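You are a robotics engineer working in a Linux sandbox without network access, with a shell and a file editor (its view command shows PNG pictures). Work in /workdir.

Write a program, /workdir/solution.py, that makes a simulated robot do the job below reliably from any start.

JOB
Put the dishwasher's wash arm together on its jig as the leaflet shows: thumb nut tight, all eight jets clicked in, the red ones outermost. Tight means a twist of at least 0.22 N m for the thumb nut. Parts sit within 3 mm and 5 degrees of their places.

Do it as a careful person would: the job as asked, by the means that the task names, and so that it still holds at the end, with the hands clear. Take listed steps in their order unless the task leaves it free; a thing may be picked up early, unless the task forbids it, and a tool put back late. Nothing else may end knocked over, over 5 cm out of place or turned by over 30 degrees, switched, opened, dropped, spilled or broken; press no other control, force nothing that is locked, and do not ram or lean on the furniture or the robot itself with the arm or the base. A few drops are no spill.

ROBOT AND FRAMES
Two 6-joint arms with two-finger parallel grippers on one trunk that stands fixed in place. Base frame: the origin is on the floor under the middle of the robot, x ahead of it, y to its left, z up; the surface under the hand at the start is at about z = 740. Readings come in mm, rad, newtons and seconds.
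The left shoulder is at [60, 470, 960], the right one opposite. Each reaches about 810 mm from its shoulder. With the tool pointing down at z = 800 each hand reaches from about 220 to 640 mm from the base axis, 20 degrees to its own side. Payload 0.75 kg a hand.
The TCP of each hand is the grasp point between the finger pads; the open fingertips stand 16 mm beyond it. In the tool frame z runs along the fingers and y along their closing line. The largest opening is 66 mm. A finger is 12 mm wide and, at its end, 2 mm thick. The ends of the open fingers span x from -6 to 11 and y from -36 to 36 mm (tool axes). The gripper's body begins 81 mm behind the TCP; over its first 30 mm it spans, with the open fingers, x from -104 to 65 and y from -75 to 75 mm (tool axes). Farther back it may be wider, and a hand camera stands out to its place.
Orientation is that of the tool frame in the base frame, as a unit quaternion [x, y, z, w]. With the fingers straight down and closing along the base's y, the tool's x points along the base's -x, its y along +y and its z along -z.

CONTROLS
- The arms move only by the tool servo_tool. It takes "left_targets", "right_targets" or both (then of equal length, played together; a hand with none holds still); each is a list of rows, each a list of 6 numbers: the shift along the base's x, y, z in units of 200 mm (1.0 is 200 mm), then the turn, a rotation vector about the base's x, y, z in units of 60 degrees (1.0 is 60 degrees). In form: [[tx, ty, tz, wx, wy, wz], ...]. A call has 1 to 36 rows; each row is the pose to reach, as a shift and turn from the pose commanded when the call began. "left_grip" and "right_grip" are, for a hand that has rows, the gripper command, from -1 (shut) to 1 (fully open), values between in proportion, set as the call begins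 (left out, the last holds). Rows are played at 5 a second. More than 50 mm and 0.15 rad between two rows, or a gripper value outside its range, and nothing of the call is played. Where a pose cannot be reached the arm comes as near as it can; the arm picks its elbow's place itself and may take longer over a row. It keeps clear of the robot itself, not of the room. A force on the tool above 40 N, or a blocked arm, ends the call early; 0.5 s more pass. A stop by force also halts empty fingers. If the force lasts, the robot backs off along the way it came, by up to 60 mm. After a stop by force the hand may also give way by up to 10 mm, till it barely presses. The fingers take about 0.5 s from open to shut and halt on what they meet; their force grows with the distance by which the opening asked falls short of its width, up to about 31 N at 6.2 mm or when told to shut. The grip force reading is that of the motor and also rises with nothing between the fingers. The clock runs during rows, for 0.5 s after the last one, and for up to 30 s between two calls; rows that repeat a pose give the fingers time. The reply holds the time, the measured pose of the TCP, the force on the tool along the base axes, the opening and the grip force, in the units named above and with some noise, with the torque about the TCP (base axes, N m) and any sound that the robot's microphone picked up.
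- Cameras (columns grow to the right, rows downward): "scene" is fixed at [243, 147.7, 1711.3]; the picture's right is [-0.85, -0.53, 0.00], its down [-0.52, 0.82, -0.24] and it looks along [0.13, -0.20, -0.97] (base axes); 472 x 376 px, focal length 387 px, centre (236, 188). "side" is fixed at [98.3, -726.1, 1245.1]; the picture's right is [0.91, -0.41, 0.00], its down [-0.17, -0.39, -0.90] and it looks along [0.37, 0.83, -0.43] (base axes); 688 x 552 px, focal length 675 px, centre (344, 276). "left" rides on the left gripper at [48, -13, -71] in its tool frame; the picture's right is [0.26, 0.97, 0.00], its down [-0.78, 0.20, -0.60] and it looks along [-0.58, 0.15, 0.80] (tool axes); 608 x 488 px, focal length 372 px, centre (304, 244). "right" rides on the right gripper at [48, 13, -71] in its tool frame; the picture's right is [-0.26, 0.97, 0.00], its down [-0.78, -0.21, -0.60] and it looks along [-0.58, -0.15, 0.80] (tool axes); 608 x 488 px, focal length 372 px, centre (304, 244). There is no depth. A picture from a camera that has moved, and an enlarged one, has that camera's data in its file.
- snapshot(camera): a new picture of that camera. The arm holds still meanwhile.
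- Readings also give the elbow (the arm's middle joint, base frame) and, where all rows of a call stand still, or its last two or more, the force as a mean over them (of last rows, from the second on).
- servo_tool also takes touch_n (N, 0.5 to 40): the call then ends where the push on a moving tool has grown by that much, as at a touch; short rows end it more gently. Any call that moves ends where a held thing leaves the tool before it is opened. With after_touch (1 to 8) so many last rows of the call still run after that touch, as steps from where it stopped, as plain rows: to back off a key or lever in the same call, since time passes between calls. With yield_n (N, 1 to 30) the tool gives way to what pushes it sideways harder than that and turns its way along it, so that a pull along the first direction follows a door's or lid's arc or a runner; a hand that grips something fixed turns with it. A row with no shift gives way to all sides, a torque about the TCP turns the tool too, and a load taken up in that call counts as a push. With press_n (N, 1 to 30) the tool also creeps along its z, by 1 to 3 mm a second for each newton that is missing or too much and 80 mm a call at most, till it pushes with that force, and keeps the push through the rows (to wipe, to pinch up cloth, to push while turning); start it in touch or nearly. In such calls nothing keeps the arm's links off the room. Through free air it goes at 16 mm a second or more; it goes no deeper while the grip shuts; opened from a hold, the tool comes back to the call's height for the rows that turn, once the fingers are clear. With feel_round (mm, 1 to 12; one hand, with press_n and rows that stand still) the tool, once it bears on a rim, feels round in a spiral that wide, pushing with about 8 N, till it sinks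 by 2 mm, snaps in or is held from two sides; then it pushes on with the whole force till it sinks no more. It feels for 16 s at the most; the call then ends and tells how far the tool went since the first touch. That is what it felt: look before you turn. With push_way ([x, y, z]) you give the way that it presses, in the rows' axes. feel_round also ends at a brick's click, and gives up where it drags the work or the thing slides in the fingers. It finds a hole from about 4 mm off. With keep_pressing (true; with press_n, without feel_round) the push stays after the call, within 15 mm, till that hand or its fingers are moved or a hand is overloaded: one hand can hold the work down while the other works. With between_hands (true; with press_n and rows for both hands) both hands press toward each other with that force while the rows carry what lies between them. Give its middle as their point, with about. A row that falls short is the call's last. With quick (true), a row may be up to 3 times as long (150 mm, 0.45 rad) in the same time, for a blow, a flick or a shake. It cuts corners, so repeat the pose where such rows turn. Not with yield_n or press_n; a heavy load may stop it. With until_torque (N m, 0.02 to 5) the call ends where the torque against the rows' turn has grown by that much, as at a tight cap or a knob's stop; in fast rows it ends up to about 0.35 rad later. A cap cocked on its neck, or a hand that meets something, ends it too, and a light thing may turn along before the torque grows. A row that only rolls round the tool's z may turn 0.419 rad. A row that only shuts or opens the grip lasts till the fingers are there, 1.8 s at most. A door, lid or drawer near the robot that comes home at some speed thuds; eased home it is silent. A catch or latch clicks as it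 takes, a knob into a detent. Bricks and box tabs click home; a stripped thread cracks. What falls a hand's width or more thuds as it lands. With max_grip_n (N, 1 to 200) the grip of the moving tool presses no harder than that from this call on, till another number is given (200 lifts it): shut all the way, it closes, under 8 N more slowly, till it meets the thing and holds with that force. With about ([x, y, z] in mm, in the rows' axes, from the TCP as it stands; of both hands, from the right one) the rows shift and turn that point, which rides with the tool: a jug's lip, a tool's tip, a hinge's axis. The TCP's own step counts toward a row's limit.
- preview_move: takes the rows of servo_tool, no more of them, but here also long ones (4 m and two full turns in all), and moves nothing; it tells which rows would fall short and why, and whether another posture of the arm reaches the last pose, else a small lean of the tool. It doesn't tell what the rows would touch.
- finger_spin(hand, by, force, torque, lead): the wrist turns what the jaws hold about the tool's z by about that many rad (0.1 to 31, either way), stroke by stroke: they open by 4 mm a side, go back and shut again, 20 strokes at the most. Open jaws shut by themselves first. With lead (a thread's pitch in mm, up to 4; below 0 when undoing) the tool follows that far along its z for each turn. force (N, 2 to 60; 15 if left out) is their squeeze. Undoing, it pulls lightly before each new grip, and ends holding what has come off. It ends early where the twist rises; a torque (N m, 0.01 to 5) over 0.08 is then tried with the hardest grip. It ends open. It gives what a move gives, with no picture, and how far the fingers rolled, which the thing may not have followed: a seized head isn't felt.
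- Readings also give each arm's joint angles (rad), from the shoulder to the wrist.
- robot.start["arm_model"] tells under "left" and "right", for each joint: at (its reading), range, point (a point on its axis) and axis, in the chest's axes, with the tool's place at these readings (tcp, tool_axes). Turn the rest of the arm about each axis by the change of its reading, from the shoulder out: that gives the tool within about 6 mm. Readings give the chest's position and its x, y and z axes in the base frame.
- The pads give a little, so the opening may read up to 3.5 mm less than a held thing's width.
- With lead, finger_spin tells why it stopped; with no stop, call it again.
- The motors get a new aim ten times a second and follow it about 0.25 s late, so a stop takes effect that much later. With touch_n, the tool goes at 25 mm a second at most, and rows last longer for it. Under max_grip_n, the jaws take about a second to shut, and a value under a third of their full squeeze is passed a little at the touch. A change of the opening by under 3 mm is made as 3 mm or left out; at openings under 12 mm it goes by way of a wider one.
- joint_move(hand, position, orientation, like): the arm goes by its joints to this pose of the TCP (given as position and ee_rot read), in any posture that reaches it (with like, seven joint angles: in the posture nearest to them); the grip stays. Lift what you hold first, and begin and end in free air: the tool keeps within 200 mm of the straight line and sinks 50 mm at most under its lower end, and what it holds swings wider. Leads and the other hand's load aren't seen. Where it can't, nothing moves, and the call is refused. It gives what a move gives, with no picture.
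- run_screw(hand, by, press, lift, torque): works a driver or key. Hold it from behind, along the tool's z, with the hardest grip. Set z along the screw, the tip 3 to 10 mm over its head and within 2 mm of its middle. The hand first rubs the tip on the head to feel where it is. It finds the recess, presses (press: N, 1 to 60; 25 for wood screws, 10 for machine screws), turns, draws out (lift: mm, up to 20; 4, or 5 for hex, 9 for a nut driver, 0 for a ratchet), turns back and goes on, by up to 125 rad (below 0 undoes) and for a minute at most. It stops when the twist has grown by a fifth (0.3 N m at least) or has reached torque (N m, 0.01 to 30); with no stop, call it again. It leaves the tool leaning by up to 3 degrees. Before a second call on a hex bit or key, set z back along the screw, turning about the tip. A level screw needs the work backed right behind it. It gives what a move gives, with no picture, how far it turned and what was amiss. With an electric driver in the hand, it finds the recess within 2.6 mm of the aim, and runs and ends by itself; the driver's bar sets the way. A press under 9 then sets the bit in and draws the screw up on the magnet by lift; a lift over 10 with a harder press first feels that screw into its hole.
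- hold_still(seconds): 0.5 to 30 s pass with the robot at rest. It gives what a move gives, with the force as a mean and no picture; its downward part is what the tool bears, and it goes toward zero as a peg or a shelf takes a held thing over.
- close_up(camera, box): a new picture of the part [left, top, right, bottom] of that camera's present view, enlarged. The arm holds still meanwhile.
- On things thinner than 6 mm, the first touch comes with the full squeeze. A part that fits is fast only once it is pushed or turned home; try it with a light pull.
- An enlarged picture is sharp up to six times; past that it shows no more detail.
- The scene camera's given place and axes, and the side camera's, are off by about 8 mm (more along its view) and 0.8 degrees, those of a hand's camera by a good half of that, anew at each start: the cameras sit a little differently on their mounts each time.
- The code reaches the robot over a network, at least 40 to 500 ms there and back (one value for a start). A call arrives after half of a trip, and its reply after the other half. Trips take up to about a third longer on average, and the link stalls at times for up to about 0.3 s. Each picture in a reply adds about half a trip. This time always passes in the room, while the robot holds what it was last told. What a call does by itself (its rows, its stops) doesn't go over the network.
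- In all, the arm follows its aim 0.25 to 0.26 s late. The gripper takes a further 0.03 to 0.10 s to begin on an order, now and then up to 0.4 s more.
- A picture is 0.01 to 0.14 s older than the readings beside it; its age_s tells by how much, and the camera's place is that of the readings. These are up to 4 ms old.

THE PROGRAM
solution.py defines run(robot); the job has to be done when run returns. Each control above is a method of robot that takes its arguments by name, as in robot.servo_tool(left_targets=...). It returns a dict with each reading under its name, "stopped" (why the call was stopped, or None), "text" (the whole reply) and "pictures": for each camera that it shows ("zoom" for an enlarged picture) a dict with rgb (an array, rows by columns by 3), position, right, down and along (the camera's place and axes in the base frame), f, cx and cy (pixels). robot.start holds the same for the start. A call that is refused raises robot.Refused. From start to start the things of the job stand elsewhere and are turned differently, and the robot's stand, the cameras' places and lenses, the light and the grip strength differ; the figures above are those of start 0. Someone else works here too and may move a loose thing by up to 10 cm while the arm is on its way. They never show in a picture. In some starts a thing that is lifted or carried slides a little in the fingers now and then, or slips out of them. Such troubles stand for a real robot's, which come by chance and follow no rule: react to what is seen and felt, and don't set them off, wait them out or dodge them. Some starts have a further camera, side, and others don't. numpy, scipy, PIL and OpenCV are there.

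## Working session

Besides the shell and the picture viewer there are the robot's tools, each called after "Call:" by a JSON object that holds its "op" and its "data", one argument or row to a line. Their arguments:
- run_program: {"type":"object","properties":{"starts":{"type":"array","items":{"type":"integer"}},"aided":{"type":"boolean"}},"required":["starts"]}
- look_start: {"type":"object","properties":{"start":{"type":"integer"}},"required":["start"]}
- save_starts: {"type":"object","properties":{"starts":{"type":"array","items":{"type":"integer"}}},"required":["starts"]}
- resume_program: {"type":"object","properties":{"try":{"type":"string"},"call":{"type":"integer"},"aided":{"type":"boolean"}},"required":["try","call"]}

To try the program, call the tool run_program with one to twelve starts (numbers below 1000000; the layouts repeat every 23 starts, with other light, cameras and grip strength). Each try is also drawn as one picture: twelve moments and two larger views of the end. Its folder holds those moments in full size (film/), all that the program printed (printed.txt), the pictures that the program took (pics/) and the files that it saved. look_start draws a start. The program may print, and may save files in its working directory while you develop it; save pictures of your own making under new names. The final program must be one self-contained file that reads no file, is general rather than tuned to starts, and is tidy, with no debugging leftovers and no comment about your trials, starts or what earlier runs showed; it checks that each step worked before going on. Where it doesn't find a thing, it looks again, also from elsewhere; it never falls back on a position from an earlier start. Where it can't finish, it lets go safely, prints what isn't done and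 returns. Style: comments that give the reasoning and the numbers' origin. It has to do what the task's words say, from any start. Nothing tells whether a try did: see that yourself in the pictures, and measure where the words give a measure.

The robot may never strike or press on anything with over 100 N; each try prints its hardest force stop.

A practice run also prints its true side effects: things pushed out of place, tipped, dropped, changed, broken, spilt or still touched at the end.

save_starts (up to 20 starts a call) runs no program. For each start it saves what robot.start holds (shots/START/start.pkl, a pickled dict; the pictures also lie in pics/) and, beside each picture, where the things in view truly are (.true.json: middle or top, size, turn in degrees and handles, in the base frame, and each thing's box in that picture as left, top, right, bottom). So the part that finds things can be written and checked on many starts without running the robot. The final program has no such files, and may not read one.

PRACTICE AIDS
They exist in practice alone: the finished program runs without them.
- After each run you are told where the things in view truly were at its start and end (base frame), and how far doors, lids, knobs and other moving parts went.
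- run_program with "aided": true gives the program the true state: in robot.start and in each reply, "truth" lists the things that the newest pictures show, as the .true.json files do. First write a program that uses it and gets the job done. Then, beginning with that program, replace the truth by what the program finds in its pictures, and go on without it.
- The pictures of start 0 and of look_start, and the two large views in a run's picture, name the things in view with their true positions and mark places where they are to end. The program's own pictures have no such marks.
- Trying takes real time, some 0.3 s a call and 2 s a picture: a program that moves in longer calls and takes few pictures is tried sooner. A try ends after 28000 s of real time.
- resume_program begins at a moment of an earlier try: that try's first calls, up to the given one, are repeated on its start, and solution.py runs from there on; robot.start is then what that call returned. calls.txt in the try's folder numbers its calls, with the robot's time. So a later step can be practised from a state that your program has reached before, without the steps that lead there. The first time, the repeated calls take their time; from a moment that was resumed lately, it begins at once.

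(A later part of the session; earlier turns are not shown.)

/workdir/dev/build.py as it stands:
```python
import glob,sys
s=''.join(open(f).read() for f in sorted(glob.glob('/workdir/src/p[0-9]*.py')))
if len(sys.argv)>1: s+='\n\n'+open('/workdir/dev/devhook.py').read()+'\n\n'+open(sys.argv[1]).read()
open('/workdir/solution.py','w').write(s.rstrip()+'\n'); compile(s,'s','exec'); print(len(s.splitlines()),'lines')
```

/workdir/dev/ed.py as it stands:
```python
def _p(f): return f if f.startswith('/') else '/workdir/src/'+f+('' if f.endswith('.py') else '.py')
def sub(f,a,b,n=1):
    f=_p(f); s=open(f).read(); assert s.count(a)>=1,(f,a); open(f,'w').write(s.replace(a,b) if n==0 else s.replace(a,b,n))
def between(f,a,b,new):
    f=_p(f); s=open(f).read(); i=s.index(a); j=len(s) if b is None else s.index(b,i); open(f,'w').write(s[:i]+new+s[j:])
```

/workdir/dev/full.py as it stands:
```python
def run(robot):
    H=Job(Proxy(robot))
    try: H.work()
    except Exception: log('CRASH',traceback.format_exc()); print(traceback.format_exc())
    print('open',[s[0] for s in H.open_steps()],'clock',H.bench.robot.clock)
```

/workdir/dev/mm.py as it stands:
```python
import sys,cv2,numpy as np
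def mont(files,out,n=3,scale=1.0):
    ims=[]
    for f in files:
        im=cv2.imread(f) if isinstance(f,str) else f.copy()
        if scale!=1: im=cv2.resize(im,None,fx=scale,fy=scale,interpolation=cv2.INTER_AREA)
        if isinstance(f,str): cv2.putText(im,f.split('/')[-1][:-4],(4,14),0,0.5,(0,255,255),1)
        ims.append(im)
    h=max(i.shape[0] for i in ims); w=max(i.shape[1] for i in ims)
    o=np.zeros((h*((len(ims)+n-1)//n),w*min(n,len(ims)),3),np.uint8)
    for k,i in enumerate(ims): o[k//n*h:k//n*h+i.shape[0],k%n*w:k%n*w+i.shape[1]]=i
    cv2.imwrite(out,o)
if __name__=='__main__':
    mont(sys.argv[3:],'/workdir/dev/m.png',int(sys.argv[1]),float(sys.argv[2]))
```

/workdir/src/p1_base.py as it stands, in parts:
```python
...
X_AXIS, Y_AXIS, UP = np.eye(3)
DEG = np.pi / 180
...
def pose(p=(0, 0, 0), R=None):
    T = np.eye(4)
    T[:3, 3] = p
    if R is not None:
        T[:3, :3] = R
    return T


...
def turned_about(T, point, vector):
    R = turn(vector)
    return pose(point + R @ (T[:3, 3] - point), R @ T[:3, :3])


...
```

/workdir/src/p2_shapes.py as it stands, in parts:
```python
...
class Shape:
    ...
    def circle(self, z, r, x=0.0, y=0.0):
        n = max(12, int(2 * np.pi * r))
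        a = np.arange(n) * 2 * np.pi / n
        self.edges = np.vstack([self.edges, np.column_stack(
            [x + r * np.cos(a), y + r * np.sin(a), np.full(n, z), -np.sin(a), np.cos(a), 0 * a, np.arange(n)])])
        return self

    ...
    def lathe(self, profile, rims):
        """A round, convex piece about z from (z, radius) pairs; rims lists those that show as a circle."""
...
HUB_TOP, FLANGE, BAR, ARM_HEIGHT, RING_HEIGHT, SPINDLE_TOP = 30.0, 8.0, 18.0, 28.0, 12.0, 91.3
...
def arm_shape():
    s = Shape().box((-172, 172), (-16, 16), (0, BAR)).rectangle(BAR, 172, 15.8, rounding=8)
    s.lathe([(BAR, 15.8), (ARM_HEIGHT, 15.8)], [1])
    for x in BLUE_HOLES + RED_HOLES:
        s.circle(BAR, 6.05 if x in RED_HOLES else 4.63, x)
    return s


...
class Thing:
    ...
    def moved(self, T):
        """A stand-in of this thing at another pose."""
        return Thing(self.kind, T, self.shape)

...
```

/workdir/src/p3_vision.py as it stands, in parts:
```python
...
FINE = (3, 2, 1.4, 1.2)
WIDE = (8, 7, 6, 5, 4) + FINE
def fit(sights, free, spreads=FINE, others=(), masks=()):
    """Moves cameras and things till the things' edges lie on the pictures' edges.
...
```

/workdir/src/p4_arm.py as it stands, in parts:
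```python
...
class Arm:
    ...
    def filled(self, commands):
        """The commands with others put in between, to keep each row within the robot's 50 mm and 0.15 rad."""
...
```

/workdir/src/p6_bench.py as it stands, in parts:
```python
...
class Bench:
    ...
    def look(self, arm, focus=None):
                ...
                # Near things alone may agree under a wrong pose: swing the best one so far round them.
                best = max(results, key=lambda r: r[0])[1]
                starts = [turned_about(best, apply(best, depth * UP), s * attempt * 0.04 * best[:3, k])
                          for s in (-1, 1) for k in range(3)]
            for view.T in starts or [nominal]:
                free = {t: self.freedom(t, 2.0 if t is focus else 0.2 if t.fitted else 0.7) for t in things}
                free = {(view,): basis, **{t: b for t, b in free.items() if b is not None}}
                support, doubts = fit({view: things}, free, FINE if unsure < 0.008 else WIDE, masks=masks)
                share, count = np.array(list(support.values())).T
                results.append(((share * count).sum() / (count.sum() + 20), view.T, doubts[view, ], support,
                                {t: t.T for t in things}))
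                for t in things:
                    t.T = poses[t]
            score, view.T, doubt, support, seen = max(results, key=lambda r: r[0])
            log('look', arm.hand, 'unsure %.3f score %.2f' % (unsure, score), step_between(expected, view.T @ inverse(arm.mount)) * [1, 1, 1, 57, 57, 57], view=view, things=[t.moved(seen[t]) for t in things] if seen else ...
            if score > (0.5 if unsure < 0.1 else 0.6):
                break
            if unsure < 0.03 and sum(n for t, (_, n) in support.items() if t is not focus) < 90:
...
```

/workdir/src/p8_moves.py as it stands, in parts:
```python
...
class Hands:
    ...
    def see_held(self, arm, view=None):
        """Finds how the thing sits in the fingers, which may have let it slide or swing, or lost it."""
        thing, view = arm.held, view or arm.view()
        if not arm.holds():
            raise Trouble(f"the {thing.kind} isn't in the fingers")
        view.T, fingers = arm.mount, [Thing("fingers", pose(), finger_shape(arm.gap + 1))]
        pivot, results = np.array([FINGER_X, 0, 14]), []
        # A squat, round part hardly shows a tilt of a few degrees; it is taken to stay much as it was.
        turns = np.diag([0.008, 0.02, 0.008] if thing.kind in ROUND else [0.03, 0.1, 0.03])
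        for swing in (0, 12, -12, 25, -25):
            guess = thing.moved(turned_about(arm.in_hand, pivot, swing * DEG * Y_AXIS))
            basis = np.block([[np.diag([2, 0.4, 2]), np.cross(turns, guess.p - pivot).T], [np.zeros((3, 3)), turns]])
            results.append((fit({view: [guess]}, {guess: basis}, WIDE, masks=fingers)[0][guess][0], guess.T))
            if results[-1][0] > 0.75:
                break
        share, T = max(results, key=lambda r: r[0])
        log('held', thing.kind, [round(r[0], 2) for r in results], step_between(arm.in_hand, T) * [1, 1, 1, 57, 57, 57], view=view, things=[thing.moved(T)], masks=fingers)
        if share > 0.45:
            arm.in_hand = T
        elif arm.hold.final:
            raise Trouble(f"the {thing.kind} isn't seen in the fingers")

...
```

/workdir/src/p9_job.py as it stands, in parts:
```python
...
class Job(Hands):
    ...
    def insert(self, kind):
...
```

```bash
cd /workdir; python - <<'E'
import sys; sys.path.insert(0,'dev')
from ed import *
sub('p2_shapes',"s.lathe([(BAR, 15.8), (ARM_HEIGHT, 15.8)], [1])","s.lathe([(BAR, 15.8), (ARM_HEIGHT, 15.8)], [1]).circle(ARM_HEIGHT, 10.35)")
between('p8_moves',"        for swing in (0, 12, -12, 25, -25):","        share, T = max(results","""        # Mostly it has hardly moved; a narrow search comes first, which edges in the background can't lead astray.
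        for swing, scale, spreads in [(0, 0.3, FINE)] + [(swing, 1, WIDE) for swing in (0, 12, -12, 25, -25)]:
            guess = thing.moved(turned_about(arm.in_hand, pivot, swing * DEG * Y_AXIS))
            basis = np.block([[np.diag([2, 0.4, 2]), np.cross(turns, guess.p - pivot).T], [np.zeros((3, 3)), turns]])
            share = fit({view: [guess]}, {guess: scale * basis}, spreads, masks=fingers)[0][guess][0]
            results.append((share + 0.05 * (scale < 1), guess.T))
            if share > 0.75:
                break
""")
sub('p6_bench',"""                share, count = np.array(list(support.values())).T
""","""                # The thing in focus may have been moved, which says nothing against the camera's pose.
                share, count = np.array([s for t, s in support.items() if t is not focus or s[0] > 0.4]).T
""")
E
python dev/build.py dev/full.py
```

```text
2221 lines
```

Call:
{"op": "run_program", "data": {
  "starts": [25,46,52,54,55,56,57,69,70,71,72,73]
}}

```text
start 25: the program ran to its end; ended at 1858 s after 1025 calls; force stops 0; side effects: none; picture: runs/035_start25/film.png
truly, at the start (base frame, mm): bearing bush middle [292.0, 270.0, 758.0], turned 41.0 degrees; wash arm middle [577.0, 77.0, 755.0], turned 104.0 degrees; thrust ring middle [320.0, -193.0, 747.0], turned -54.0 degrees; thumb nut middle [336.0, -48.0, 750.0], turned -167.0 degrees; blue jet middle [430.0, 175.0, 750.0], turned -174.0 degrees; blue jet middle [474.0, 68.0, 756.0], turned -85.0 degrees; blue jet middle [401.0, -16.0, 750.0], turned 115.0 degrees; red jet middle [478.0, 197.0, 750.0], turned -65.0 degrees; blue jet middle [430.0, 61.0, 751.0], turned 174.0 degrees; blue jet middle [284.0, -55.0, 750.0], turned 36.0 degrees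; blue jet middle [522.0, -121.0, 750.0], turned 4.0 degrees; red jet middle [450.0, 256.0, 748.0], turned -137.0 degrees; jet drainer middle [345.0, 110.0, 749.0], turned -90.0 degrees; scrap tray middle [385.0, 350.0, 756.0], turned -90.0 degrees; knurled nut middle [475.0, 495.0, 890.0], turned -90.0 degrees; spray guard middle [475.0, 495.0, 872.0], turned -90.0 degrees
truly, at the end (base frame, mm): bearing bush middle [470.0, -10.0, 788.0], turned -165.0 degrees; wash arm middle [470.0, -10.0, 793.0], turned 90.0 degrees; thrust ring middle [470.0, -10.0, 813.0], turned -173.0 degrees; thumb nut middle [470.0, -10.0, 828.0], turned 83.0 degrees; blue jet middle [470.0, 72.0, 802.0], turned 100.0 degrees; blue jet middle [470.0, 108.0, 802.0], turned 78.0 degrees; blue jet middle [471.0, -56.0, 802.0], turned -103.0 degrees; red jet middle [470.0, 144.0, 802.0], turned 100.0 degrees; blue jet middle [470.0, 36.0, 802.0], turned 101.0 degrees; blue jet middle [471.0, -92.0, 802.0], turned -104.0 degrees; blue jet middle [471.0, -128.0, 802.0], turned -170.0 degrees; red jet middle [471.0, -164.0, 802.0], turned -53.0 degrees; jet drainer middle [345.0, 110.0, 749.0], turned -90.0 degrees
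open [] clock 1857.7

start 46: the program ran to its end; ended at 1379 s after 876 calls; force stops 0; side effects: none; picture: runs/035_start46/film.png
truly, at the start (base frame, mm): bearing bush middle [457.0, -252.0, 758.0], turned -45.0 degrees; wash arm middle [554.0, -67.0, 755.0], turned -92.0 degrees; thrust ring middle [356.0, -177.0, 747.0], turned 94.0 degrees; thumb nut middle [362.0, -240.0, 750.0], turned -140.0 degrees; blue jet middle [426.0, 111.0, 750.0], turned 167.0 degrees; blue jet middle [387.0, -91.0, 750.0], turned 94.0 degrees; blue jet middle [460.0, -135.0, 756.0], turned -19.0 degrees; red jet middle [467.0, 152.0, 750.0], turned 12.0 degrees; blue jet middle [251.0, 144.0, 748.0], turned -174.0 degrees; blue jet middle [360.0, 181.0, 750.0], turned 163.0 degrees; blue jet middle [328.0, -112.0, 750.0], turned -147.0 degrees; red jet middle [335.0, -64.0, 750.0], turned 75.0 degrees; jet drainer middle [345.0, 60.0, 749.0], turned -90.0 degrees; scrap tray middle [385.0, 300.0, 756.0], turned -90.0 degrees; knurled nut middle [475.0, 445.0, 890.0], turned -90.0 degrees; spray guard middle [475.0, 445.0, 872.0], turned -90.0 degrees
truly, at the end (base frame, mm): bearing bush middle [470.0, -60.0, 788.0], turned -60.0 degrees; wash arm middle [470.0, -61.0, 793.0], turned -90.0 degrees; thrust ring middle [470.0, -60.0, 813.0], turned 32.0 degrees; thumb nut middle [470.0, -60.0, 828.0], turned 143.0 degrees; blue jet middle [470.0, 21.0, 802.0], turned 76.0 degrees; blue jet middle [470.0, -107.0, 802.0], turned -102.0 degrees; blue jet middle [469.0, -179.0, 802.0], turned -78.0 degrees; red jet middle [471.0, 93.0, 802.0], turned 78.0 degrees; blue jet middle [470.0, -15.0, 802.0], turned -140.0 degrees; blue jet middle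 [470.0, 57.0, 802.0], turned 78.0 degrees; blue jet middle [469.0, -143.0, 802.0], turned -75.0 degrees; red jet middle [469.0, -215.0, 802.0], turned -78.0 degrees
open [] clock 1378.7

start 52: the program ran to its end; ended at 3048 s after 1736 calls; force stops 1, the hardest at 40 N; side effects: arm jet1 on the floor; picture: runs/035_start52/film.png
truly, at the start (base frame, mm): bearing bush middle [396.0, 49.0, 758.0], turned 75.0 degrees; wash arm middle [624.0, 126.0, 755.0], turned -93.0 degrees; thrust ring middle [480.0, -146.0, 747.0], turned -51.0 degrees; thumb nut middle [516.0, -82.0, 750.0], turned 173.0 degrees; blue jet middle [482.0, 217.0, 750.0], turned -109.0 degrees; blue jet middle [307.0, 209.0, 748.0], turned 64.0 degrees; blue jet middle [424.0, -121.0, 750.0], turned -37.0 degrees; red jet middle [540.0, 130.0, 756.0], turned 71.0 degrees; blue jet middle [700.0, 185.0, 748.0], turned 138.0 degrees; blue jet middle [424.0, -21.0, 750.0], turned 112.0 degrees; blue jet middle [465.0, 247.0, 750.0], turned -63.0 degrees; red jet middle [368.0, -50.0, 750.0], turned 78.0 degrees; jet drainer middle [394.0, 177.0, 749.0], turned -90.0 degrees
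truly, at the end (base frame, mm): bearing bush middle [520.0, 90.0, 788.0], turned 90.0 degrees; wash arm middle [519.0, 90.0, 793.0], turned -90.0 degrees; thrust ring middle [520.0, 90.0, 813.0], turned 8.0 degrees; thumb nut middle [520.0, 90.0, 828.0], turned 162.0 degrees; blue jet middle [519.0, 172.0, 802.0], turned -132.0 degrees; blue jet middle [461.0, -50.0, 9.0], turned -104.0 degrees; blue jet middle [519.0, -28.0, 802.0], turned -109.0 degrees; red jet middle [492.0, 308.0, 750.0], turned 150.0 degrees; blue jet middle [519.0, 44.0, 802.0], turned -119.0 degrees; blue jet middle [519.0, 8.0, 802.0], turned -154.0 degrees; blue jet middle [519.0, 208.0, 802.0], turned 41.0 degrees; red jet middle [368.0, -50.0, 750.0], turned 78.0 degrees
open ['click in a blue jet', 'click in a red jet', 'click in a red jet'] clock 3048.1

start 54: the program ran to its end; ended at 1833 s after 1058 calls; force stops 0; side effects: none; picture: runs/035_start54/film.png
truly, at the start (base frame, mm): bearing bush middle [364.0, -162.0, 758.0], turned -150.0 degrees; wash arm middle [630.0, -36.0, 755.0], turned 93.0 degrees; thrust ring middle [524.0, -227.0, 747.0], turned 138.0 degrees; thumb nut middle [344.0, -231.0, 750.0], turned 77.0 degrees; blue jet middle [339.0, -52.0, 750.0], turned -54.0 degrees; blue jet middle [449.0, -60.0, 750.0], turned -85.0 degrees; blue jet middle [313.0, 260.0, 754.0], turned 129.0 degrees; red jet middle [569.0, -160.0, 750.0], turned 90.0 degrees; blue jet middle [429.0, -197.0, 750.0], turned 47.0 degrees; blue jet middle [403.0, -27.0, 750.0], turned -158.0 degrees; blue jet middle [464.0, 179.0, 750.0], turned -75.0 degrees; red jet middle [541.0, 222.0, 750.0], turned 37.0 degrees; jet drainer middle [395.0, 110.0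, 749.0], turned -90.0 degrees; scrap tray middle [435.0, 350.0, 756.0], turned -90.0 degrees
truly, at the end (base frame, mm): bearing bush middle [520.0, -10.0, 788.0], turned 152.0 degrees; wash arm middle [520.0, -9.0, 793.0], turned 90.0 degrees; thrust ring middle [520.0, -10.0, 813.0], turned 96.0 degrees; thumb nut middle [520.0, -10.0, 828.0], turned -17.0 degrees; blue jet middle [521.0, -91.0, 802.0], turned -170.0 degrees; blue jet middle [520.0, 37.0, 802.0], turned 117.0 degrees; blue jet middle [520.0, 73.0, 802.0], turned -113.0 degrees; red jet middle [521.0, -163.0, 802.0], turned 169.0 degrees; blue jet middle [521.0, -127.0, 802.0], turned -77.0 degrees; blue jet middle [520.0, -55.0, 802.0], turned -115.0 degrees; blue jet middle [519.0, 109.0, 802.0], turned 168.0 degrees; red jet middle [519.0, 145.0, 802.0], turned -153.0 degrees
open [] clock 1832.9

start 55: the program ran to its end; ended at 1573 s after 894 calls; force stops 0; side effects: none; picture: runs/035_start55/film.png
truly, at the start (base frame, mm): bearing bush middle [497.0, 156.0, 758.0], turned 47.0 degrees; wash arm middle [580.0, 15.0, 755.0], turned 93.0 degrees; thrust ring middle [303.0, -141.0, 747.0], turned -34.0 degrees; thumb nut middle [380.0, -113.0, 750.0], turned 160.0 degrees; blue jet middle [413.0, 18.0, 750.0], turned 171.0 degrees; blue jet middle [498.0, 230.0, 750.0], turned -48.0 degrees; blue jet middle [291.0, -55.0, 750.0], turned 79.0 degrees; red jet middle [287.0, 135.0, 750.0], turned -19.0 degrees; blue jet middle [362.0, 260.0, 748.0], turned 131.0 degrees; blue jet middle [420.0, -209.0, 750.0], turned 163.0 degrees; blue jet middle [300.0, 228.0, 750.0], turned 162.0 degrees; red jet middle [500.0, 12.0, 756.0], turned 92.0 degrees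; jet drainer middle [345.0, 110.0, 749.0], turned -90.0 degrees; scrap tray middle [385.0, 350.0, 756.0], turned -90.0 degrees
truly, at the end (base frame, mm): bearing bush middle [470.0, -10.0, 788.0], turned 76.0 degrees; wash arm middle [470.0, -9.0, 793.0], turned 90.0 degrees; thrust ring middle [470.0, -10.0, 813.0], turned -154.0 degrees; thumb nut middle [470.0, -10.0, 828.0], turned 97.0 degrees; blue jet middle [470.0, -55.0, 802.0], turned -145.0 degrees; blue jet middle [470.0, 109.0, 802.0], turned 89.0 degrees; blue jet middle [469.0, -91.0, 802.0], turned -102.0 degrees; red jet middle [469.0, -163.0, 802.0], turned -79.0 degrees; blue jet middle [470.0, 73.0, 802.0], turned 146.0 degrees; blue jet middle [469.0, -127.0, 802.0], turned -101.0 degrees; blue jet middle [470.0, 37.0, 802.0], turned 105.0 degrees; red jet middle [471.0, 145.0, 802.0], turned 100.0 degrees; jet drainer middle [345.0, 110.0, 749.0], turned -90.0 degrees
open [] clock 1573.0

start 56: the program ran to its end; ended at 1245 s after 794 calls; force stops 0; side effects: none; picture: runs/035_start56/film.png
truly, at the start (base frame, mm): bearing bush middle [388.0, -161.0, 758.0], turned 34.0 degrees; wash arm middle [589.0, -6.0, 755.0], turned -75.0 degrees; thrust ring middle [319.0, -76.0, 747.0], turned -136.0 degrees; thumb nut middle [305.0, 8.0, 750.0], turned 175.0 degrees; blue jet middle [456.0, 292.0, 750.0], turned 32.0 degrees; blue jet middle [386.0, 312.0, 748.0], turned -91.0 degrees; blue jet middle [576.0, 206.0, 750.0], turned -152.0 degrees; red jet middle [369.0, -14.0, 750.0], turned 82.0 degrees; blue jet middle [277.0, 170.0, 750.0], turned 25.0 degrees; blue jet middle [395.0, -78.0, 750.0], turned -110.0 degrees; blue jet middle [313.0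, -188.0, 750.0], turned -102.0 degrees; red jet middle [452.0, 175.0, 750.0], turned -160.0 degrees; jet drainer middle [345.0, 160.0, 749.0], turned -90.0 degrees; scrap tray middle [385.0, 400.0, 756.0], turned -90.0 degrees; knurled nut middle [475.0, 545.0, 890.0], turned -90.0 degrees
truly, at the end (base frame, mm): bearing bush middle [470.0, 40.0, 788.0], turned -45.0 degrees; wash arm middle [470.0, 40.0, 793.0], turned -90.0 degrees; thrust ring middle [470.0, 40.0, 813.0], turned -120.0 degrees; thumb nut middle [470.0, 40.0, 828.0], turned -127.0 degrees; blue jet middle [470.0, 158.0, 802.0], turned 102.0 degrees; blue jet middle [470.0, 122.0, 802.0], turned 101.0 degrees; blue jet middle [470.0, -6.0, 802.0], turned 167.0 degrees; red jet middle [470.0, -114.0, 802.0], turned -90.0 degrees; blue jet middle [470.0, 86.0, 802.0], turned 97.0 degrees; blue jet middle [470.0, -42.0, 802.0], turned -79.0 degrees; blue jet middle [470.0, -78.0, 802.0], turned -92.0 degrees; red jet middle [470.0, 194.0, 802.0], turned 78.0 degrees; jet drainer middle [345.0, 160.0, 749.0], turned -90.0 degrees
open [] clock 1245.0

start 57: the program ran to its end; ended at 1314 s after 912 calls; force stops 0; side effects: none; picture: runs/035_start57/film.png
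truly, at the start (base frame, mm): bearing bush middle [340.0, -284.0, 758.0], turned 113.0 degrees; wash arm middle [606.0, -61.0, 755.0], turned -87.0 degrees; thrust ring middle [374.0, -205.0, 747.0], turned 148.0 degrees; thumb nut middle [513.0, -228.0, 750.0], turned 160.0 degrees; blue jet middle [461.0, 111.0, 750.0], turned 132.0 degrees; blue jet middle [329.0, -68.0, 750.0], turned 165.0 degrees; blue jet middle [302.0, 209.0, 749.0], turned 128.0 degrees; red jet middle [336.0, -116.0, 750.0], turned 101.0 degrees; blue jet middle [471.0, -19.0, 756.0], turned -116.0 degrees; blue jet middle [422.0, 19.0, 750.0], turned 131.0 degrees; blue jet middle [486.0, 94.0, 750.0], turned -95.0 degrees; red jet middle [532.0, 21.0, 750.0], turned 151.0 degrees; jet drainer middle [345.0, 60.0, 749.0], turned -90.0 degrees; scrap tray middle [385.0, 300.0, 756.0], turned -90.0 degrees; knurled nut middle [475.0, 445.0, 890.0], turned -90.0 degrees
truly, at the end (base frame, mm): bearing bush middle [470.0, -60.0, 788.0], turned -64.0 degrees; wash arm middle [470.0, -61.0, 793.0], turned -90.0 degrees; thrust ring middle [470.0, -60.0, 813.0], turned 43.0 degrees; thumb nut middle [470.0, -60.0, 828.0], turned -131.0 degrees; blue jet middle [470.0, 21.0, 802.0], turned -162.0 degrees; blue jet middle [469.0, -179.0, 802.0], turned -102.0 degrees; blue jet middle [470.0, -143.0, 802.0], turned -80.0 degrees; red jet middle [469.0, -215.0, 802.0], turned -90.0 degrees; blue jet middle [470.0, -15.0, 802.0], turned 151.0 degrees; blue jet middle [470.0, -107.0, 802.0], turned -101.0 degrees; blue jet middle [470.0, 57.0, 802.0], turned 100.0 degrees; red jet middle [470.0, 93.0, 802.0], turned -169.0 degrees; jet drainer middle [345.0, 60.0, 749.0], turned -90.0 degrees
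open [] clock 1314.0

start 69: the program ran to its end; ended at 1271 s after 861 calls; force stops 0; side effects: none; picture: runs/035_start69/film.png
truly, at the start (base frame, mm): bearing bush middle [457.0, -252.0, 758.0], turned -45.0 degrees; wash arm middle [554.0, -67.0, 755.0], turned -92.0 degrees; thrust ring middle [356.0, -177.0, 747.0], turned 94.0 degrees; thumb nut middle [362.0, -240.0, 750.0], turned -140.0 degrees; blue jet middle [426.0, 111.0, 750.0], turned 167.0 degrees; blue jet middle [387.0, -91.0, 750.0], turned 94.0 degrees; blue jet middle [460.0, -135.0, 756.0], turned -19.0 degrees; red jet middle [467.0, 152.0, 750.0], turned 12.0 degrees; blue jet middle [251.0, 144.0, 748.0], turned -174.0 degrees; blue jet middle [360.0, 181.0, 750.0], turned 163.0 degrees; blue jet middle [328.0, -112.0, 750.0], turned -147.0 degrees; red jet middle [335.0, -64.0, 750.0], turned 75.0 degrees; jet drainer middle [345.0, 60.0, 749.0], turned -90.0 degrees; scrap tray middle [385.0, 300.0, 756.0], turned -90.0 degrees; knurled nut middle [475.0, 445.0, 890.0], turned -90.0 degrees; spray guard middle [475.0, 445.0, 872.0], turned -90.0 degrees
truly, at the end (base frame, mm): bearing bush middle [470.0, -60.0, 788.0], turned -58.0 degrees; wash arm middle [470.0, -60.0, 793.0], turned -90.0 degrees; thrust ring middle [470.0, -60.0, 813.0], turned 32.0 degrees; thumb nut middle [470.0, -60.0, 828.0], turned 145.0 degrees; blue jet middle [471.0, 22.0, 802.0], turned 77.0 degrees; blue jet middle [470.0, -106.0, 802.0], turned -100.0 degrees; blue jet middle [470.0, -178.0, 802.0], turned -103.0 degrees; red jet middle [471.0, 94.0, 802.0], turned 78.0 degrees; blue jet middle [471.0, -14.0, 802.0], turned -165.0 degrees; blue jet middle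 [471.0, 58.0, 802.0], turned 57.0 degrees; blue jet middle [470.0, -142.0, 802.0], turned -100.0 degrees; red jet middle [470.0, -214.0, 802.0], turned -126.0 degrees
open [] clock 1270.5

start 70: the program ran to its end; ended at 1273 s after 848 calls; force stops 0; side effects: none; picture: runs/035_start70/film.png
truly, at the start (base frame, mm): bearing bush middle [292.0, 89.0, 758.0], turned 17.0 degrees; wash arm middle [584.0, 284.0, 755.0], turned -92.0 degrees; thrust ring middle [357.0, 127.0, 747.0], turned 19.0 degrees; thumb nut middle [298.0, -61.0, 750.0], turned -36.0 degrees; blue jet middle [369.0, -21.0, 750.0], turned 97.0 degrees; blue jet middle [376.0, 66.0, 750.0], turned 141.0 degrees; blue jet middle [482.0, 61.0, 756.0], turned 131.0 degrees; red jet middle [429.0, 319.0, 750.0], turned -33.0 degrees; blue jet middle [530.0, 326.0, 750.0], turned -157.0 degrees; blue jet middle [497.0, 405.0, 749.0], turned -92.0 degrees; blue jet middle [625.0, 42.0, 750.0], turned 25.0 degrees; red jet middle [441.0, -25.0, 750.0], turned 44.0 degrees; jet drainer middle [345.0, 260.0, 749.0], turned -90.0 degrees; scrap tray middle [385.0, 500.0, 756.0], turned -90.0 degrees
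truly, at the end (base frame, mm): bearing bush middle [470.0, 140.0, 788.0], turned 91.0 degrees; wash arm middle [469.0, 141.0, 793.0], turned -90.0 degrees; thrust ring middle [470.0, 140.0, 813.0], turned 65.0 degrees; thumb nut middle [470.0, 140.0, 828.0], turned 66.0 degrees; blue jet middle [470.0, 59.0, 802.0], turned -104.0 degrees; blue jet middle [470.0, 23.0, 802.0], turned 169.0 degrees; blue jet middle [469.0, 259.0, 802.0], turned 81.0 degrees; red jet middle [469.0, 295.0, 802.0], turned 104.0 degrees; blue jet middle [469.0, 95.0, 802.0], turned -169.0 degrees; blue jet middle [469.0, 187.0, 802.0], turned 169.0 degrees; blue jet middle [469.0, 223.0, 802.0], turned 57.0 degrees; red jet middle [470.0, -13.0, 802.0], turned -175.0 degrees; jet drainer middle [345.0, 260.0, 749.0], turned -90.0 degrees
open [] clock 1273.3

start 71: the program ran to its end; ended at 1500 s after 989 calls; force stops 0; side effects: none; picture: runs/035_start71/film.png
truly, at the start (base frame, mm): bearing bush middle [292.0, 270.0, 758.0], turned 41.0 degrees; wash arm middle [577.0, 77.0, 755.0], turned 104.0 degrees; thrust ring middle [320.0, -193.0, 747.0], turned -54.0 degrees; thumb nut middle [336.0, -48.0, 750.0], turned -167.0 degrees; blue jet middle [430.0, 175.0, 750.0], turned -174.0 degrees; blue jet middle [474.0, 68.0, 756.0], turned -85.0 degrees; blue jet middle [401.0, -16.0, 750.0], turned 115.0 degrees; red jet middle [478.0, 197.0, 750.0], turned -65.0 degrees; blue jet middle [430.0, 61.0, 751.0], turned 174.0 degrees; blue jet middle [284.0, -54.0, 750.0], turned 36.0 degrees; blue jet middle [522.0, -121.0, 750.0], turned 4.0 degrees; red jet middle [450.0, 256.0, 748.0], turned -136.0 degrees; jet drainer middle [345.0, 110.0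, 749.0], turned -90.0 degrees; scrap tray middle [385.0, 350.0, 756.0], turned -90.0 degrees; knurled nut middle [475.0, 495.0, 890.0], turned -90.0 degrees; spray guard middle [475.0, 495.0, 872.0], turned -90.0 degrees
truly, at the end (base frame, mm): bearing bush middle [470.0, -9.0, 788.0], turned -178.0 degrees; wash arm middle [469.0, -9.0, 793.0], turned 90.0 degrees; thrust ring middle [470.0, -9.0, 813.0], turned -174.0 degrees; thumb nut middle [470.0, -10.0, 828.0], turned 144.0 degrees; blue jet middle [469.0, 73.0, 802.0], turned 53.0 degrees; blue jet middle [469.0, 109.0, 802.0], turned 78.0 degrees; blue jet middle [469.0, -55.0, 802.0], turned -103.0 degrees; red jet middle [469.0, -163.0, 802.0], turned -101.0 degrees; blue jet middle [469.0, 37.0, 802.0], turned 77.0 degrees; blue jet middle [469.0, -91.0, 802.0], turned -100.0 degrees; blue jet middle [469.0, -127.0, 802.0], turned -170.0 degrees; red jet middle [469.0, 145.0, 802.0], turned 78.0 degrees
open [] clock 1500.0

start 72: the program ran to its end; ended at 533 s after 361 calls; force stops 0; side effects: none; picture: runs/035_start72/film.png
truly, at the start (base frame, mm): bearing bush middle [372.0, -122.0, 758.0], turned -64.0 degrees; wash arm middle [625.0, 74.0, 755.0], turned -99.0 degrees; thrust ring middle [346.0, -9.0, 747.0], turned 160.0 degrees; thumb nut middle [428.0, 56.0, 750.0], turned 65.0 degrees; blue jet middle [328.0, 297.0, 750.0], turned 21.0 degrees; blue jet middle [533.0, 331.0, 750.0], turned -129.0 degrees; blue jet middle [318.0, -101.0, 750.0], turned -103.0 degrees; red jet middle [464.0, 118.0, 750.0], turned 165.0 degrees; blue jet middle [423.0, -32.0, 750.0], turned 174.0 degrees; blue jet middle [361.0, 70.0, 750.0], turned 88.0 degrees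; blue jet middle [501.0, 242.0, 750.0], turned 87.0 degrees; red jet middle [330.0, 349.0, 749.0], turned 56.0 degrees; jet drainer middle [395.0, 210.0, 749.0], turned -90.0 degrees
truly, at the end (base frame, mm): bearing bush middle [520.0, 90.0, 788.0], turned -4.0 degrees; wash arm middle [519.0, 91.0, 810.0], turned -91.0 degrees; thrust ring middle [346.0, -9.0, 747.0], turned 160.0 degrees; thumb nut middle [428.0, 56.0, 750.0], turned 65.0 degrees; blue jet middle [328.0, 297.0, 750.0], turned 21.0 degrees; blue jet middle [533.0, 331.0, 750.0], turned -129.0 degrees; blue jet middle [318.0, -101.0, 750.0], turned -103.0 degrees; red jet middle [464.0, 118.0, 750.0], turned 165.0 degrees; blue jet middle [423.0, -32.0, 750.0], turned 174.0 degrees; blue jet middle [361.0, 70.0, 750.0], turned 88.0 degrees; blue jet middle [474.0, 306.0, 750.0], turned -29.0 degrees; red jet middle [330.0, 349.0, 749.0], turned 56.0 degrees
open ['put the wash arm on', 'make room', 'put the thrust ring on', 'put the thumb nut on', 'tighten the thumb nut', 'click in a blue jet', 'click in a blue jet', 'click in a blue jet', 'click in a blue jet', 'click in a blue jet', 'click in a blue jet', 'click in a red jet', 'click in a red jet'] clock 532.7

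start 73: the program ran to its end; ended at 1231 s after 812 calls; force stops 0; side effects: none; picture: runs/035_start73/film.png
truly, at the start (base frame, mm): bearing bush middle [395.0, 184.0, 758.0], turned -131.0 degrees; wash arm middle [514.0, 50.0, 755.0], turned -93.0 degrees; thrust ring middle [340.0, -176.0, 747.0], turned -31.0 degrees; thumb nut middle [445.0, -290.0, 750.0], turned -117.0 degrees; blue jet middle [336.0, -122.0, 750.0], turned 11.0 degrees; blue jet middle [342.0, -70.0, 750.0], turned 91.0 degrees; blue jet middle [346.0, 14.0, 750.0], turned -15.0 degrees; red jet middle [505.0, -165.0, 750.0], turned 154.0 degrees; blue jet middle [389.0, -71.0, 756.0], turned 46.0 degrees; blue jet middle [294.0, -158.0, 750.0], turned -86.0 degrees; blue jet middle [451.0, 104.0, 750.0], turned 159.0 degrees; red jet middle [350.0, 78.0, 750.0], turned -83.0 degrees; jet drainer middle [295.0, 60.0, 749.0], turned -90.0 degrees; scrap tray middle [335.0, 300.0, 756.0], turned -90.0 degrees; knurled nut middle [425.0, 445.0, 890.0], turned -90.0 degrees
truly, at the end (base frame, mm): bearing bush middle [420.0, -60.0, 788.0], turned -98.0 degrees; wash arm middle [420.0, -59.0, 793.0], turned -90.0 degrees; thrust ring middle [420.0, -60.0, 813.0], turned -136.0 degrees; thumb nut middle [420.0, -60.0, 828.0], turned -150.0 degrees; blue jet middle [420.0, -141.0, 802.0], turned -74.0 degrees; blue jet middle [420.0, -13.0, 802.0], turned 169.0 degrees; blue jet middle [420.0, 23.0, 802.0], turned -125.0 degrees; red jet middle [419.0, -213.0, 802.0], turned -63.0 degrees; blue jet middle [420.0, -105.0, 802.0], turned -65.0 degrees; blue jet middle [420.0, -177.0, 802.0], turned -73.0 degrees; blue jet middle [420.0, 59.0, 802.0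], turned 75.0 degrees; red jet middle [420.0, 95.0, 802.0], turned 79.0 degrees; jet drainer middle [294.0, 60.0, 749.0], turned -90.0 degrees; scrap tray middle [335.0, 300.0, 756.0], turned -90.0 degrees
open [] clock 1231.4
```

```bash
cd /workdir; dev/T 035
```

```text
== /workdir/runs/035_start25 9 detours, 8 snaps
72 make room the blue jet has shifted too far in the fingers 
2 259 put the thumb nut on the thumb nut isn't where it was 
709 > red jet the red jet can't be taken as it lies 
== /workdir/runs/035_start46 9 detours, 8 snaps
550 > blue jet the blue jet can't be taken as it lies 
== /workdir/runs/035_start52 5 detours, 5 snaps
141 stopped in row 1 (left hand): the force on the tool passed its limit at 40 N (the readings are from after the stop)
355 > blue jet the blue jet isn't where it was 
359 > blue jet a blue jet isn't where it was 
8 711 > blue jet no loose blue jet is in sight 
== /workdir/runs/035_start54 7 detours, 8 snaps
489 > blue jet the blue jet can't be taken as it lies 
652 heard: thud | stopped in row 11 (right hand): the held thing left the tool
653 > blue jet the right arm was stopped in row 11 (right hand): the held thing left the tool
== /workdir/runs/035_start55 7 detours, 8 snaps
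== /workdir/runs/035_start56 6 detours, 8 snaps
== /workdir/runs/035_start57 8 detours, 8 snaps
81 make room the blue jet can't be taken as it lies 
== /workdir/runs/035_start69 8 detours, 8 snaps
== /workdir/runs/035_start70 8 detours, 8 snaps
38 make room the blue jet can't be taken as it lies 
2 142 put the wash arm on the wash arm isn't in its place 
== /workdir/runs/035_start71 8 detours, 8 snaps
197 put the wash arm on the wash arm doesn't go home 
== /workdir/runs/035_start72 1 detours, 0 snaps
8 137 put the wash arm on the wash arm isn't in its place 
== /workdir/runs/035_start73 5 detours, 8 snaps
```

```bash
cd /workdir; dev/L 035_start72 95 150 | grep -v " r \["; echo; dev/L 035_start70 130 160 | grep -v " r \["
```

```text
 303 reach 9 [-0.12 0.17 -0.05 -0.16 -0.25 0.1]
 305 gripped 31.20 28.20
 310 way out [-6.93 4. 0.] 4.35 1.08 0.26
 318 #024 held wash arm [0.88] [-0.5 -0.14 0.19 -0.2 -1.19 -0.28]
 321 CHECKPOINT wash arm over call 171 clock 275.30
 322 #025 look left unsure 0.007 score 0.68 [-0.44 0.1 -0.22 0. -0.01 0.02]
 322 #026 held wash arm [0.91] [0.11 -0.05 0.07 0.12 0.3 -0.03]
 322 line up [-0.62 2.78 -16.93 0.12 0.25 0.11]
 326 #027 look left unsure 0.005 score 0.67 [-0.01 -0.13 0.33 -0.05 0.04 0.05]
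 326 #028 held wash arm [0.77, 0.7, 0.22, 0.71, 0.19, 0.2] [0.09 -0.23 -0.19 0.48 0.05 0.06]
 326 line up [0.07 -2.2 -16.56 0.79 0.09 0.22]
 327 lower 0 off [0.54 2.38 46.55] tilt 0.6 F [1.4 -0.8 -2.1] M [0.05 0.1 0.03] lead [2. 21. 13. 1. -29. -12.]
 329 lower 0 off [-0.07 1.01 42.76] tilt 0.7 F [0.1 0. -0.6] M [0.04 0.06 0.05] lead [1. 22. 12. 6. -30. -14.]
 329 lower 0 off [-1.03 0.15 37.93] tilt 0.4 F [-0.6 0.4 -1.7] M [0.07 0.05 0.05] lead [2. 21. 12. 11. -33. -19.]
 331 lower 0 off [0.79 -0.76 34.12] tilt 0.8 F [1.1 -0.7 -0.9] M [0.07 0.13 0.02] lead [2. 20. 12. 1. -27. -7.]
 332 lower 0 off [0.18 -0.25 29.91] tilt 0.7 F [0.8 -0.1 -1.3] M [0.06 0.06 0.05] lead [3. 22. 6. -6. -19. -4.]
 335 lower 0 off [-0.39 -0.53 27.16] tilt 0.6 F [-0.7 0.7 -1.2] M [0.01 0.02 -0.05] lead [6. 21. 4. -5. -17. -5.]
 337 lower 0 off [-0.84 -0.05 24.94] tilt 0.4 F [-0.6 0.7 -0.1] M [0.08 0.07 -0.02] lead [6. 22. 4. 1. -20. -9.]
 340 lower 0 off [-0.74 -0.05 24.94] tilt 0.5 F [-2. 1.1 1.9] M [0.11 0.11 0.06] lead [6. 24. 4. 5. -24. -13.]
 342 lower 0 off [-0.37 -0.21 24.96] tilt 0.5 F [-2.3 1.6 0.6] M [0.1 0.07 0.04] lead [6. 26. 5. 10. -26. -18.]
 343 lower 0 off [0.03 -0.33 24.74] tilt 0.6 F [-4.1 1.5 2.4] M [0.05 0.13 0.02] lead [6. 29. 4. 13. -27. -23.]
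 345 lower 0 off [0.96 -0.83 24.86] tilt 0.9 F [-3.3 3.2 3.7] M [0.1 0.06 0.03] lead [6. 32. 4. 9. -25. -22.]
 346 lower 0 off [1.64 -1.16 24.38] tilt 1.1 F [-2.3 1.3 4.6] M [0.08 0.06 0.] lead [6. 33. 5. 4. -21. -20.]
 348 lower 1 off [1.81 -1.03 24.18] tilt 1.1 F [-1.6 -0.5 3.5] M [0.01 0.08 0.04] lead [6. 33. 5. -6. -14. -6.]
 349 lower 1 off [1.77 -1.06 24.09] tilt 1.1 F [-1. 0.2 3.9] M [-0.04 -0.05 0.01] lead [6. 33. 5. -11. -10. 5.]
 352 lower 1 off [0.53 0.13 22.71] tilt 0.5 F [-1.2 1.1 3.7] M [0. -0.09 -0.02] lead [6. 32. 6. -8. -15. -6.]
 354 press off [-0.52 0.77 22.05] tilt 0.2 F [-1.4 0.7 8.4] M [-0.17 -0.13 -0.04] lead [4. 47. 8. -4. -7. -8.]
 355 press off [-1.04 1.22 20.05] tilt 0.2 F [-0.8 0.7 12.4] M [-0.14 -0.15 -0.05] lead [6. 57. 15. -17. -8. 7.]
 357 press off [-3.11 2.22 15.41] tilt 1.1 F [-3.4 2.1 14.3] M [-0.12 -0.14 -0.03] lead [5. 60. 16. -3. -11. -8.]
 359 press off [-3. 2.05 14.73] tilt 0.9 F [-3. 1.9 16.3] M [0.03 0.04 0.] lead [7. 65. 16. -15. -14. 6.]
 360 eased off [-2.93 1.91 14.62] tilt 0.9 F [-3.7 3.1 7.4] M [-0.08 -0.06 0.03] lead [5. 40. 9. -2. -19. -8.]
 367 #029 in place wash arm 0.65 [0.28 0.08 16.76] 6.84
 367 CHECKPOINT stuck call 197 clock 300.70
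 376 #030 look left unsure 0.007 score 0.76 [-0.34 -0. -1.18 0.33 -0.04 0.1]
 377 #031 in place wash arm 0.55 None None
 377 TROUBLE put the wash arm on the wash arm isn't in its place 
 399 #032 in place wash arm 0.72 [0.62 0.78 9.57] 2.02
 399 CHECKPOINT stock call 218 clock 323.90
 399 CHECKPOINT stuck call 218 clock 323.90
 407 #033 look left unsure 0.005 score 0.60 [-0.09 -0.04 0.13 0.02 -0.18 -0.03]
 409 #034 in place wash arm 0.55 None None
 409 TROUBLE put the wash arm on the wash arm isn't in its place 
 427 #035 in place wash arm 0.76 [0.46 0.7 11.51] 2.42
 427 CHECKPOINT stock call 240 clock 353.60
 427 CHECKPOINT stuck call 240 clock 353.60
 437 #036 look left unsure 0.003 score 0.61 [-0.19 -0.01 0.26 0.02 0.02 -0.04]
 439 #037 in place wash arm 0.55 None None
 439 TROUBLE put the wash arm on the wash arm isn't in its place 
 455 #038 in place wash arm 0.76 [0.45 0.69 11.59] 2.43

 378 lower 0 off [0.36 -0.29 28.02] tilt 0.4 F [1.4 -0.9 -0.3] M [0.05 0.07 -0.02] lead [-1. 17. -2. -8. -11. 5.]
 379 lower 0 off [0.26 0.4 26.89] tilt 0.3 F [0.3 -0.1 -1.2] M [0.03 0.06 0.02] lead [-0. 20. -3. -11. -12. 8.]
 381 lower 0 off [-0.29 -0.36 25.49] tilt 0.3 F [0.7 0.1 2.5] M [0.14 0.1 -0.04] lead [1. 21. -3. -11. -12. 4.]
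 382 lower 0 off [-0.25 -0.28 25.28] tilt 0.2 F [-2.2 1.1 3.4] M [-0.02 0.08 -0.03] lead [4. 25. -4. -13. -14. 12.]
 384 lower 0 off [0.05 -0.67 24.1] tilt 0.3 F [-0.8 0.9 2.7] M [0.02 0. -0.04] lead [5. 27. -4. -12. -13. 9.]
 385 lower 0 off [-0.26 -0.68 22.92] tilt 0.2 F [-2.5 1.7 4.2] M [0.08 0.08 0.02] lead [5. 28. -4. -11. -14. 7.]
 386 press off [-0.11 -0.66 22.38] tilt 0.3 F [0.5 -0.7 8.] M [-0.01 0.12 0.] lead [5. 40. 0. -8. -8. 4.]
 388 press off [-0.48 -0.49 20.38] tilt 0.2 F [2.8 -2.9 13.4] M [-0.06 0.03 0.06] lead [5. 49. 2. -6. -2. 12.]
 389 press off [-0.62 -0.25 19.09] tilt 0.2 F [2.3 -2.9 13.4] M [-0.09 0.05 -0.01] lead [5. 53. -3. -4. 3. 2.]
 391 press off [-0.54 0.98 16.95] tilt 0.2 F [-1.1 0.6 14.7] M [-0.15 -0.14 -0.02] lead [2. 55. -5. -4. 3. 9.]
 392 eased off [-0.62 1.07 16.95] tilt 0.2 F [-1.7 1.4 6.5] M [-0.15 -0.19 0.06] lead [2. 35. -12. -7. 3. 9.]
 399 #037 in place wash arm 0.55 None None
 399 TROUBLE put the wash arm on the wash arm isn't in its place 
 415 #038 in place wash arm 0.79 [0.87 0.46 11.25] 1.23
 415 CHECKPOINT stock call 217 clock 322.10
 415 CHECKPOINT stuck call 217 clock 322.10
 426 #039 look left unsure 0.004 score 0.62 [0.24 -0.17 -0.02 0.02 0.02 -0.06]
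 427 #040 in place wash arm 0.55 None None
 427 TROUBLE put the wash arm on the wash arm isn't in its place 
 444 #041 in place wash arm 0.79 [0.87 0.44 11.33] 1.27
 444 CHECKPOINT stock call 239 clock 347.20
 444 CHECKPOINT stuck call 239 clock 347.20
 453 #042 look left unsure 0.002 score 0.65 [0.07 -0.07 -0.05 0.03 0.02 0.01]
 454 #043 in place wash arm 0.58 [0.04 0.18 17.32] 2.51
 459 reach 5 [-0.91 0.56 -0.67 0.33 0.47 0.05]
 460 press off [0.69 -0.16 18.59] tilt 0.5 F [-0.7 -0.5 1.8] M [-0.01 -0.05 0.01] lead [3. 17. -21. 0. 23. -3.]
```

```bash
cd /workdir; dev/L 035_start52 335 375
```

```text
 822 lower 0 off [-1.31 -1.16 12.78] tilt 0.3 F [-1.9 -1.1 2.] M [-0.04 0.07 0.06] lead [-6. -9. 18. 14. 4. -7.]
 823 lower 0 off [0.68 0.32 13.56] tilt 0.7 F [-0.3 -0.4 1.1] M [0.01 0.05 0.08] lead [-6. -5. 15. -4. 11. 8.]
 824 lower 0 off [0.23 -1.43 10.13] tilt 0.4 F [-2.3 -1.7 -0.1] M [0.01 0.03 -0.02] lead [-5. -5. 14. 8. 11. -2.]
 826 lower 0 off [-0.12 -1.13 8.88] tilt 0.1 F [-2.1 -2.2 1.4] M [-0.05 -0.01 0.] lead [-4. -6. 15. 14. 8. -7.]
 828 lower 0 off [-0.37 -0.84 8.5] tilt 0.1 F [-1.7 -1.1 0.4] M [-0.03 -0.02 0.04] lead [-4. -5. 15. 20. 5. -15.]
 830 lower 0 off [-0.54 0.8 6.95] tilt 0.6 F [-4.8 -4.8 3.7] M [-0.09 0.11 0.05] lead [-4. -8. 15. 6. 6. 5.]
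 832 press off [-1.46 -0.11 1.79] tilt 0.1 F [1.2 2.9 2.5] M [0.16 -0.13 -0.11] lead [-7. 1. 18. -4. 16. -0.]
 833 press off [-0.77 0.2 0.39] tilt 0.3 F [-1.4 -1.4 3.9] M [0.06 0. 0.02] lead [-8. -0. 17. -0. 10. 10.]
 835 press off [-0.6 0.09 0.19] tilt 0.3 F [-3.1 -1.4 11.4] M [0.07 -0.06 -0.07] lead [-10. 15. 20. -10. 16. 4.]
 837 press off [-0.18 0.22 -0.19] tilt 0.2 F [0.1 1. 18.3] M [0.22 -0.03 0.04] lead [-7. 26. 33. -19. 8. 2.]
 840 press off [-0.24 -0.04 -0.65] tilt 0.3 F [0.1 0.1 17.6] M [0.2 -0.1 -0.11] lead [-8. 38. 34. -21. 15. 4.]
 841 TEXT servo_tool heard: snap
 841 press off [-0.33 -0.02 -1.92] tilt 0.0 F [5.2 5. 19.3] M [0.2 -0.09 0.06] lead [-7. 46. 40. -34. 12. 18.]
 844 eased off [-0.53 0.23 -1.9] tilt 0.0 F [-4.2 -2. 13.1] M [0.07 -0.02 0.02] lead [-7. 11. 22. -8. 8. 1.]
 861 CHECKPOINT DONE click in a blue jet call 456 clock 754.70
 861 plan blue jet [305. 218. 749.] r[4.1: 2.6 l45 g14 > 1.4 l45 g9]
 871 #054 look right unsure 0.010 score 0.88 [0.23 0.14 0.78 -0.05 0.15 -0.04]
 871 locate blue jet 0.76 88 []
 874 #055 look right unsure 0.011 score 0.92 [-0.92 -0.88 -0.23 -0.11 0.2 -0.03]
 874 close 0.03 136
 874 TROUBLE click in a blue jet the blue jet isn't where it was 
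 874 plan blue jet [305. 218. 749.] r[4.3: 2.9 l45 g14 > 1.4 l45 g9]
 880 #056 look right unsure 0.008 score 0.88 [0.03 -0.07 0.19 -0.02 0.08 -0.01]
 880 locate blue jet 0.06 95 []
 880 TROUBLE click in a blue jet a blue jet isn't where it was 
 892 #057 in place blue jet 0.55 None None
 892 #058 in place red jet 0.55 None None
 897 #059 look left unsure 0.006 score 0.89 [0.63 0.06 -0.27 -0.04 -0.1 -0.06]
 897 #060 in place blue jet 0.55 None None
 897 searched ['blue jet']
 901 #061 look left unsure 0.006 score 0.86 [0.28 -0.15 -0.25 -0.06 -0.04 0.08]
 901 #062 in place blue jet 0.55 None None
 901 searched ['blue jet']
 905 #063 look left unsure 0.006 score 0.84 [0.27 0.22 -0.1 0.06 -0.03 -0.04]
 905 #064 in place blue jet 0.55 None None
 905 searched ['blue jet']
 911 #065 look left unsure 0.006 score 0.78 [0.17 0.03 -0.05 -0.08 0.01 0.01]
 911 #066 in place blue jet 0.55 None None
 912 searched ['blue jet']
 918 #067 look left unsure 0.006 score 0.90 [-0.12 -0.61 -0.58 0.02 0.05 0.03]
 918 #068 in place blue jet 0.55 None None
```

```bash
cd /workdir; python dev/mm.py 3 0.8 runs/035_start52/o/05{4,5,6}.jpg runs/035_start72/o/0{29,30,31}.jpg
```

```text
(no output)
```

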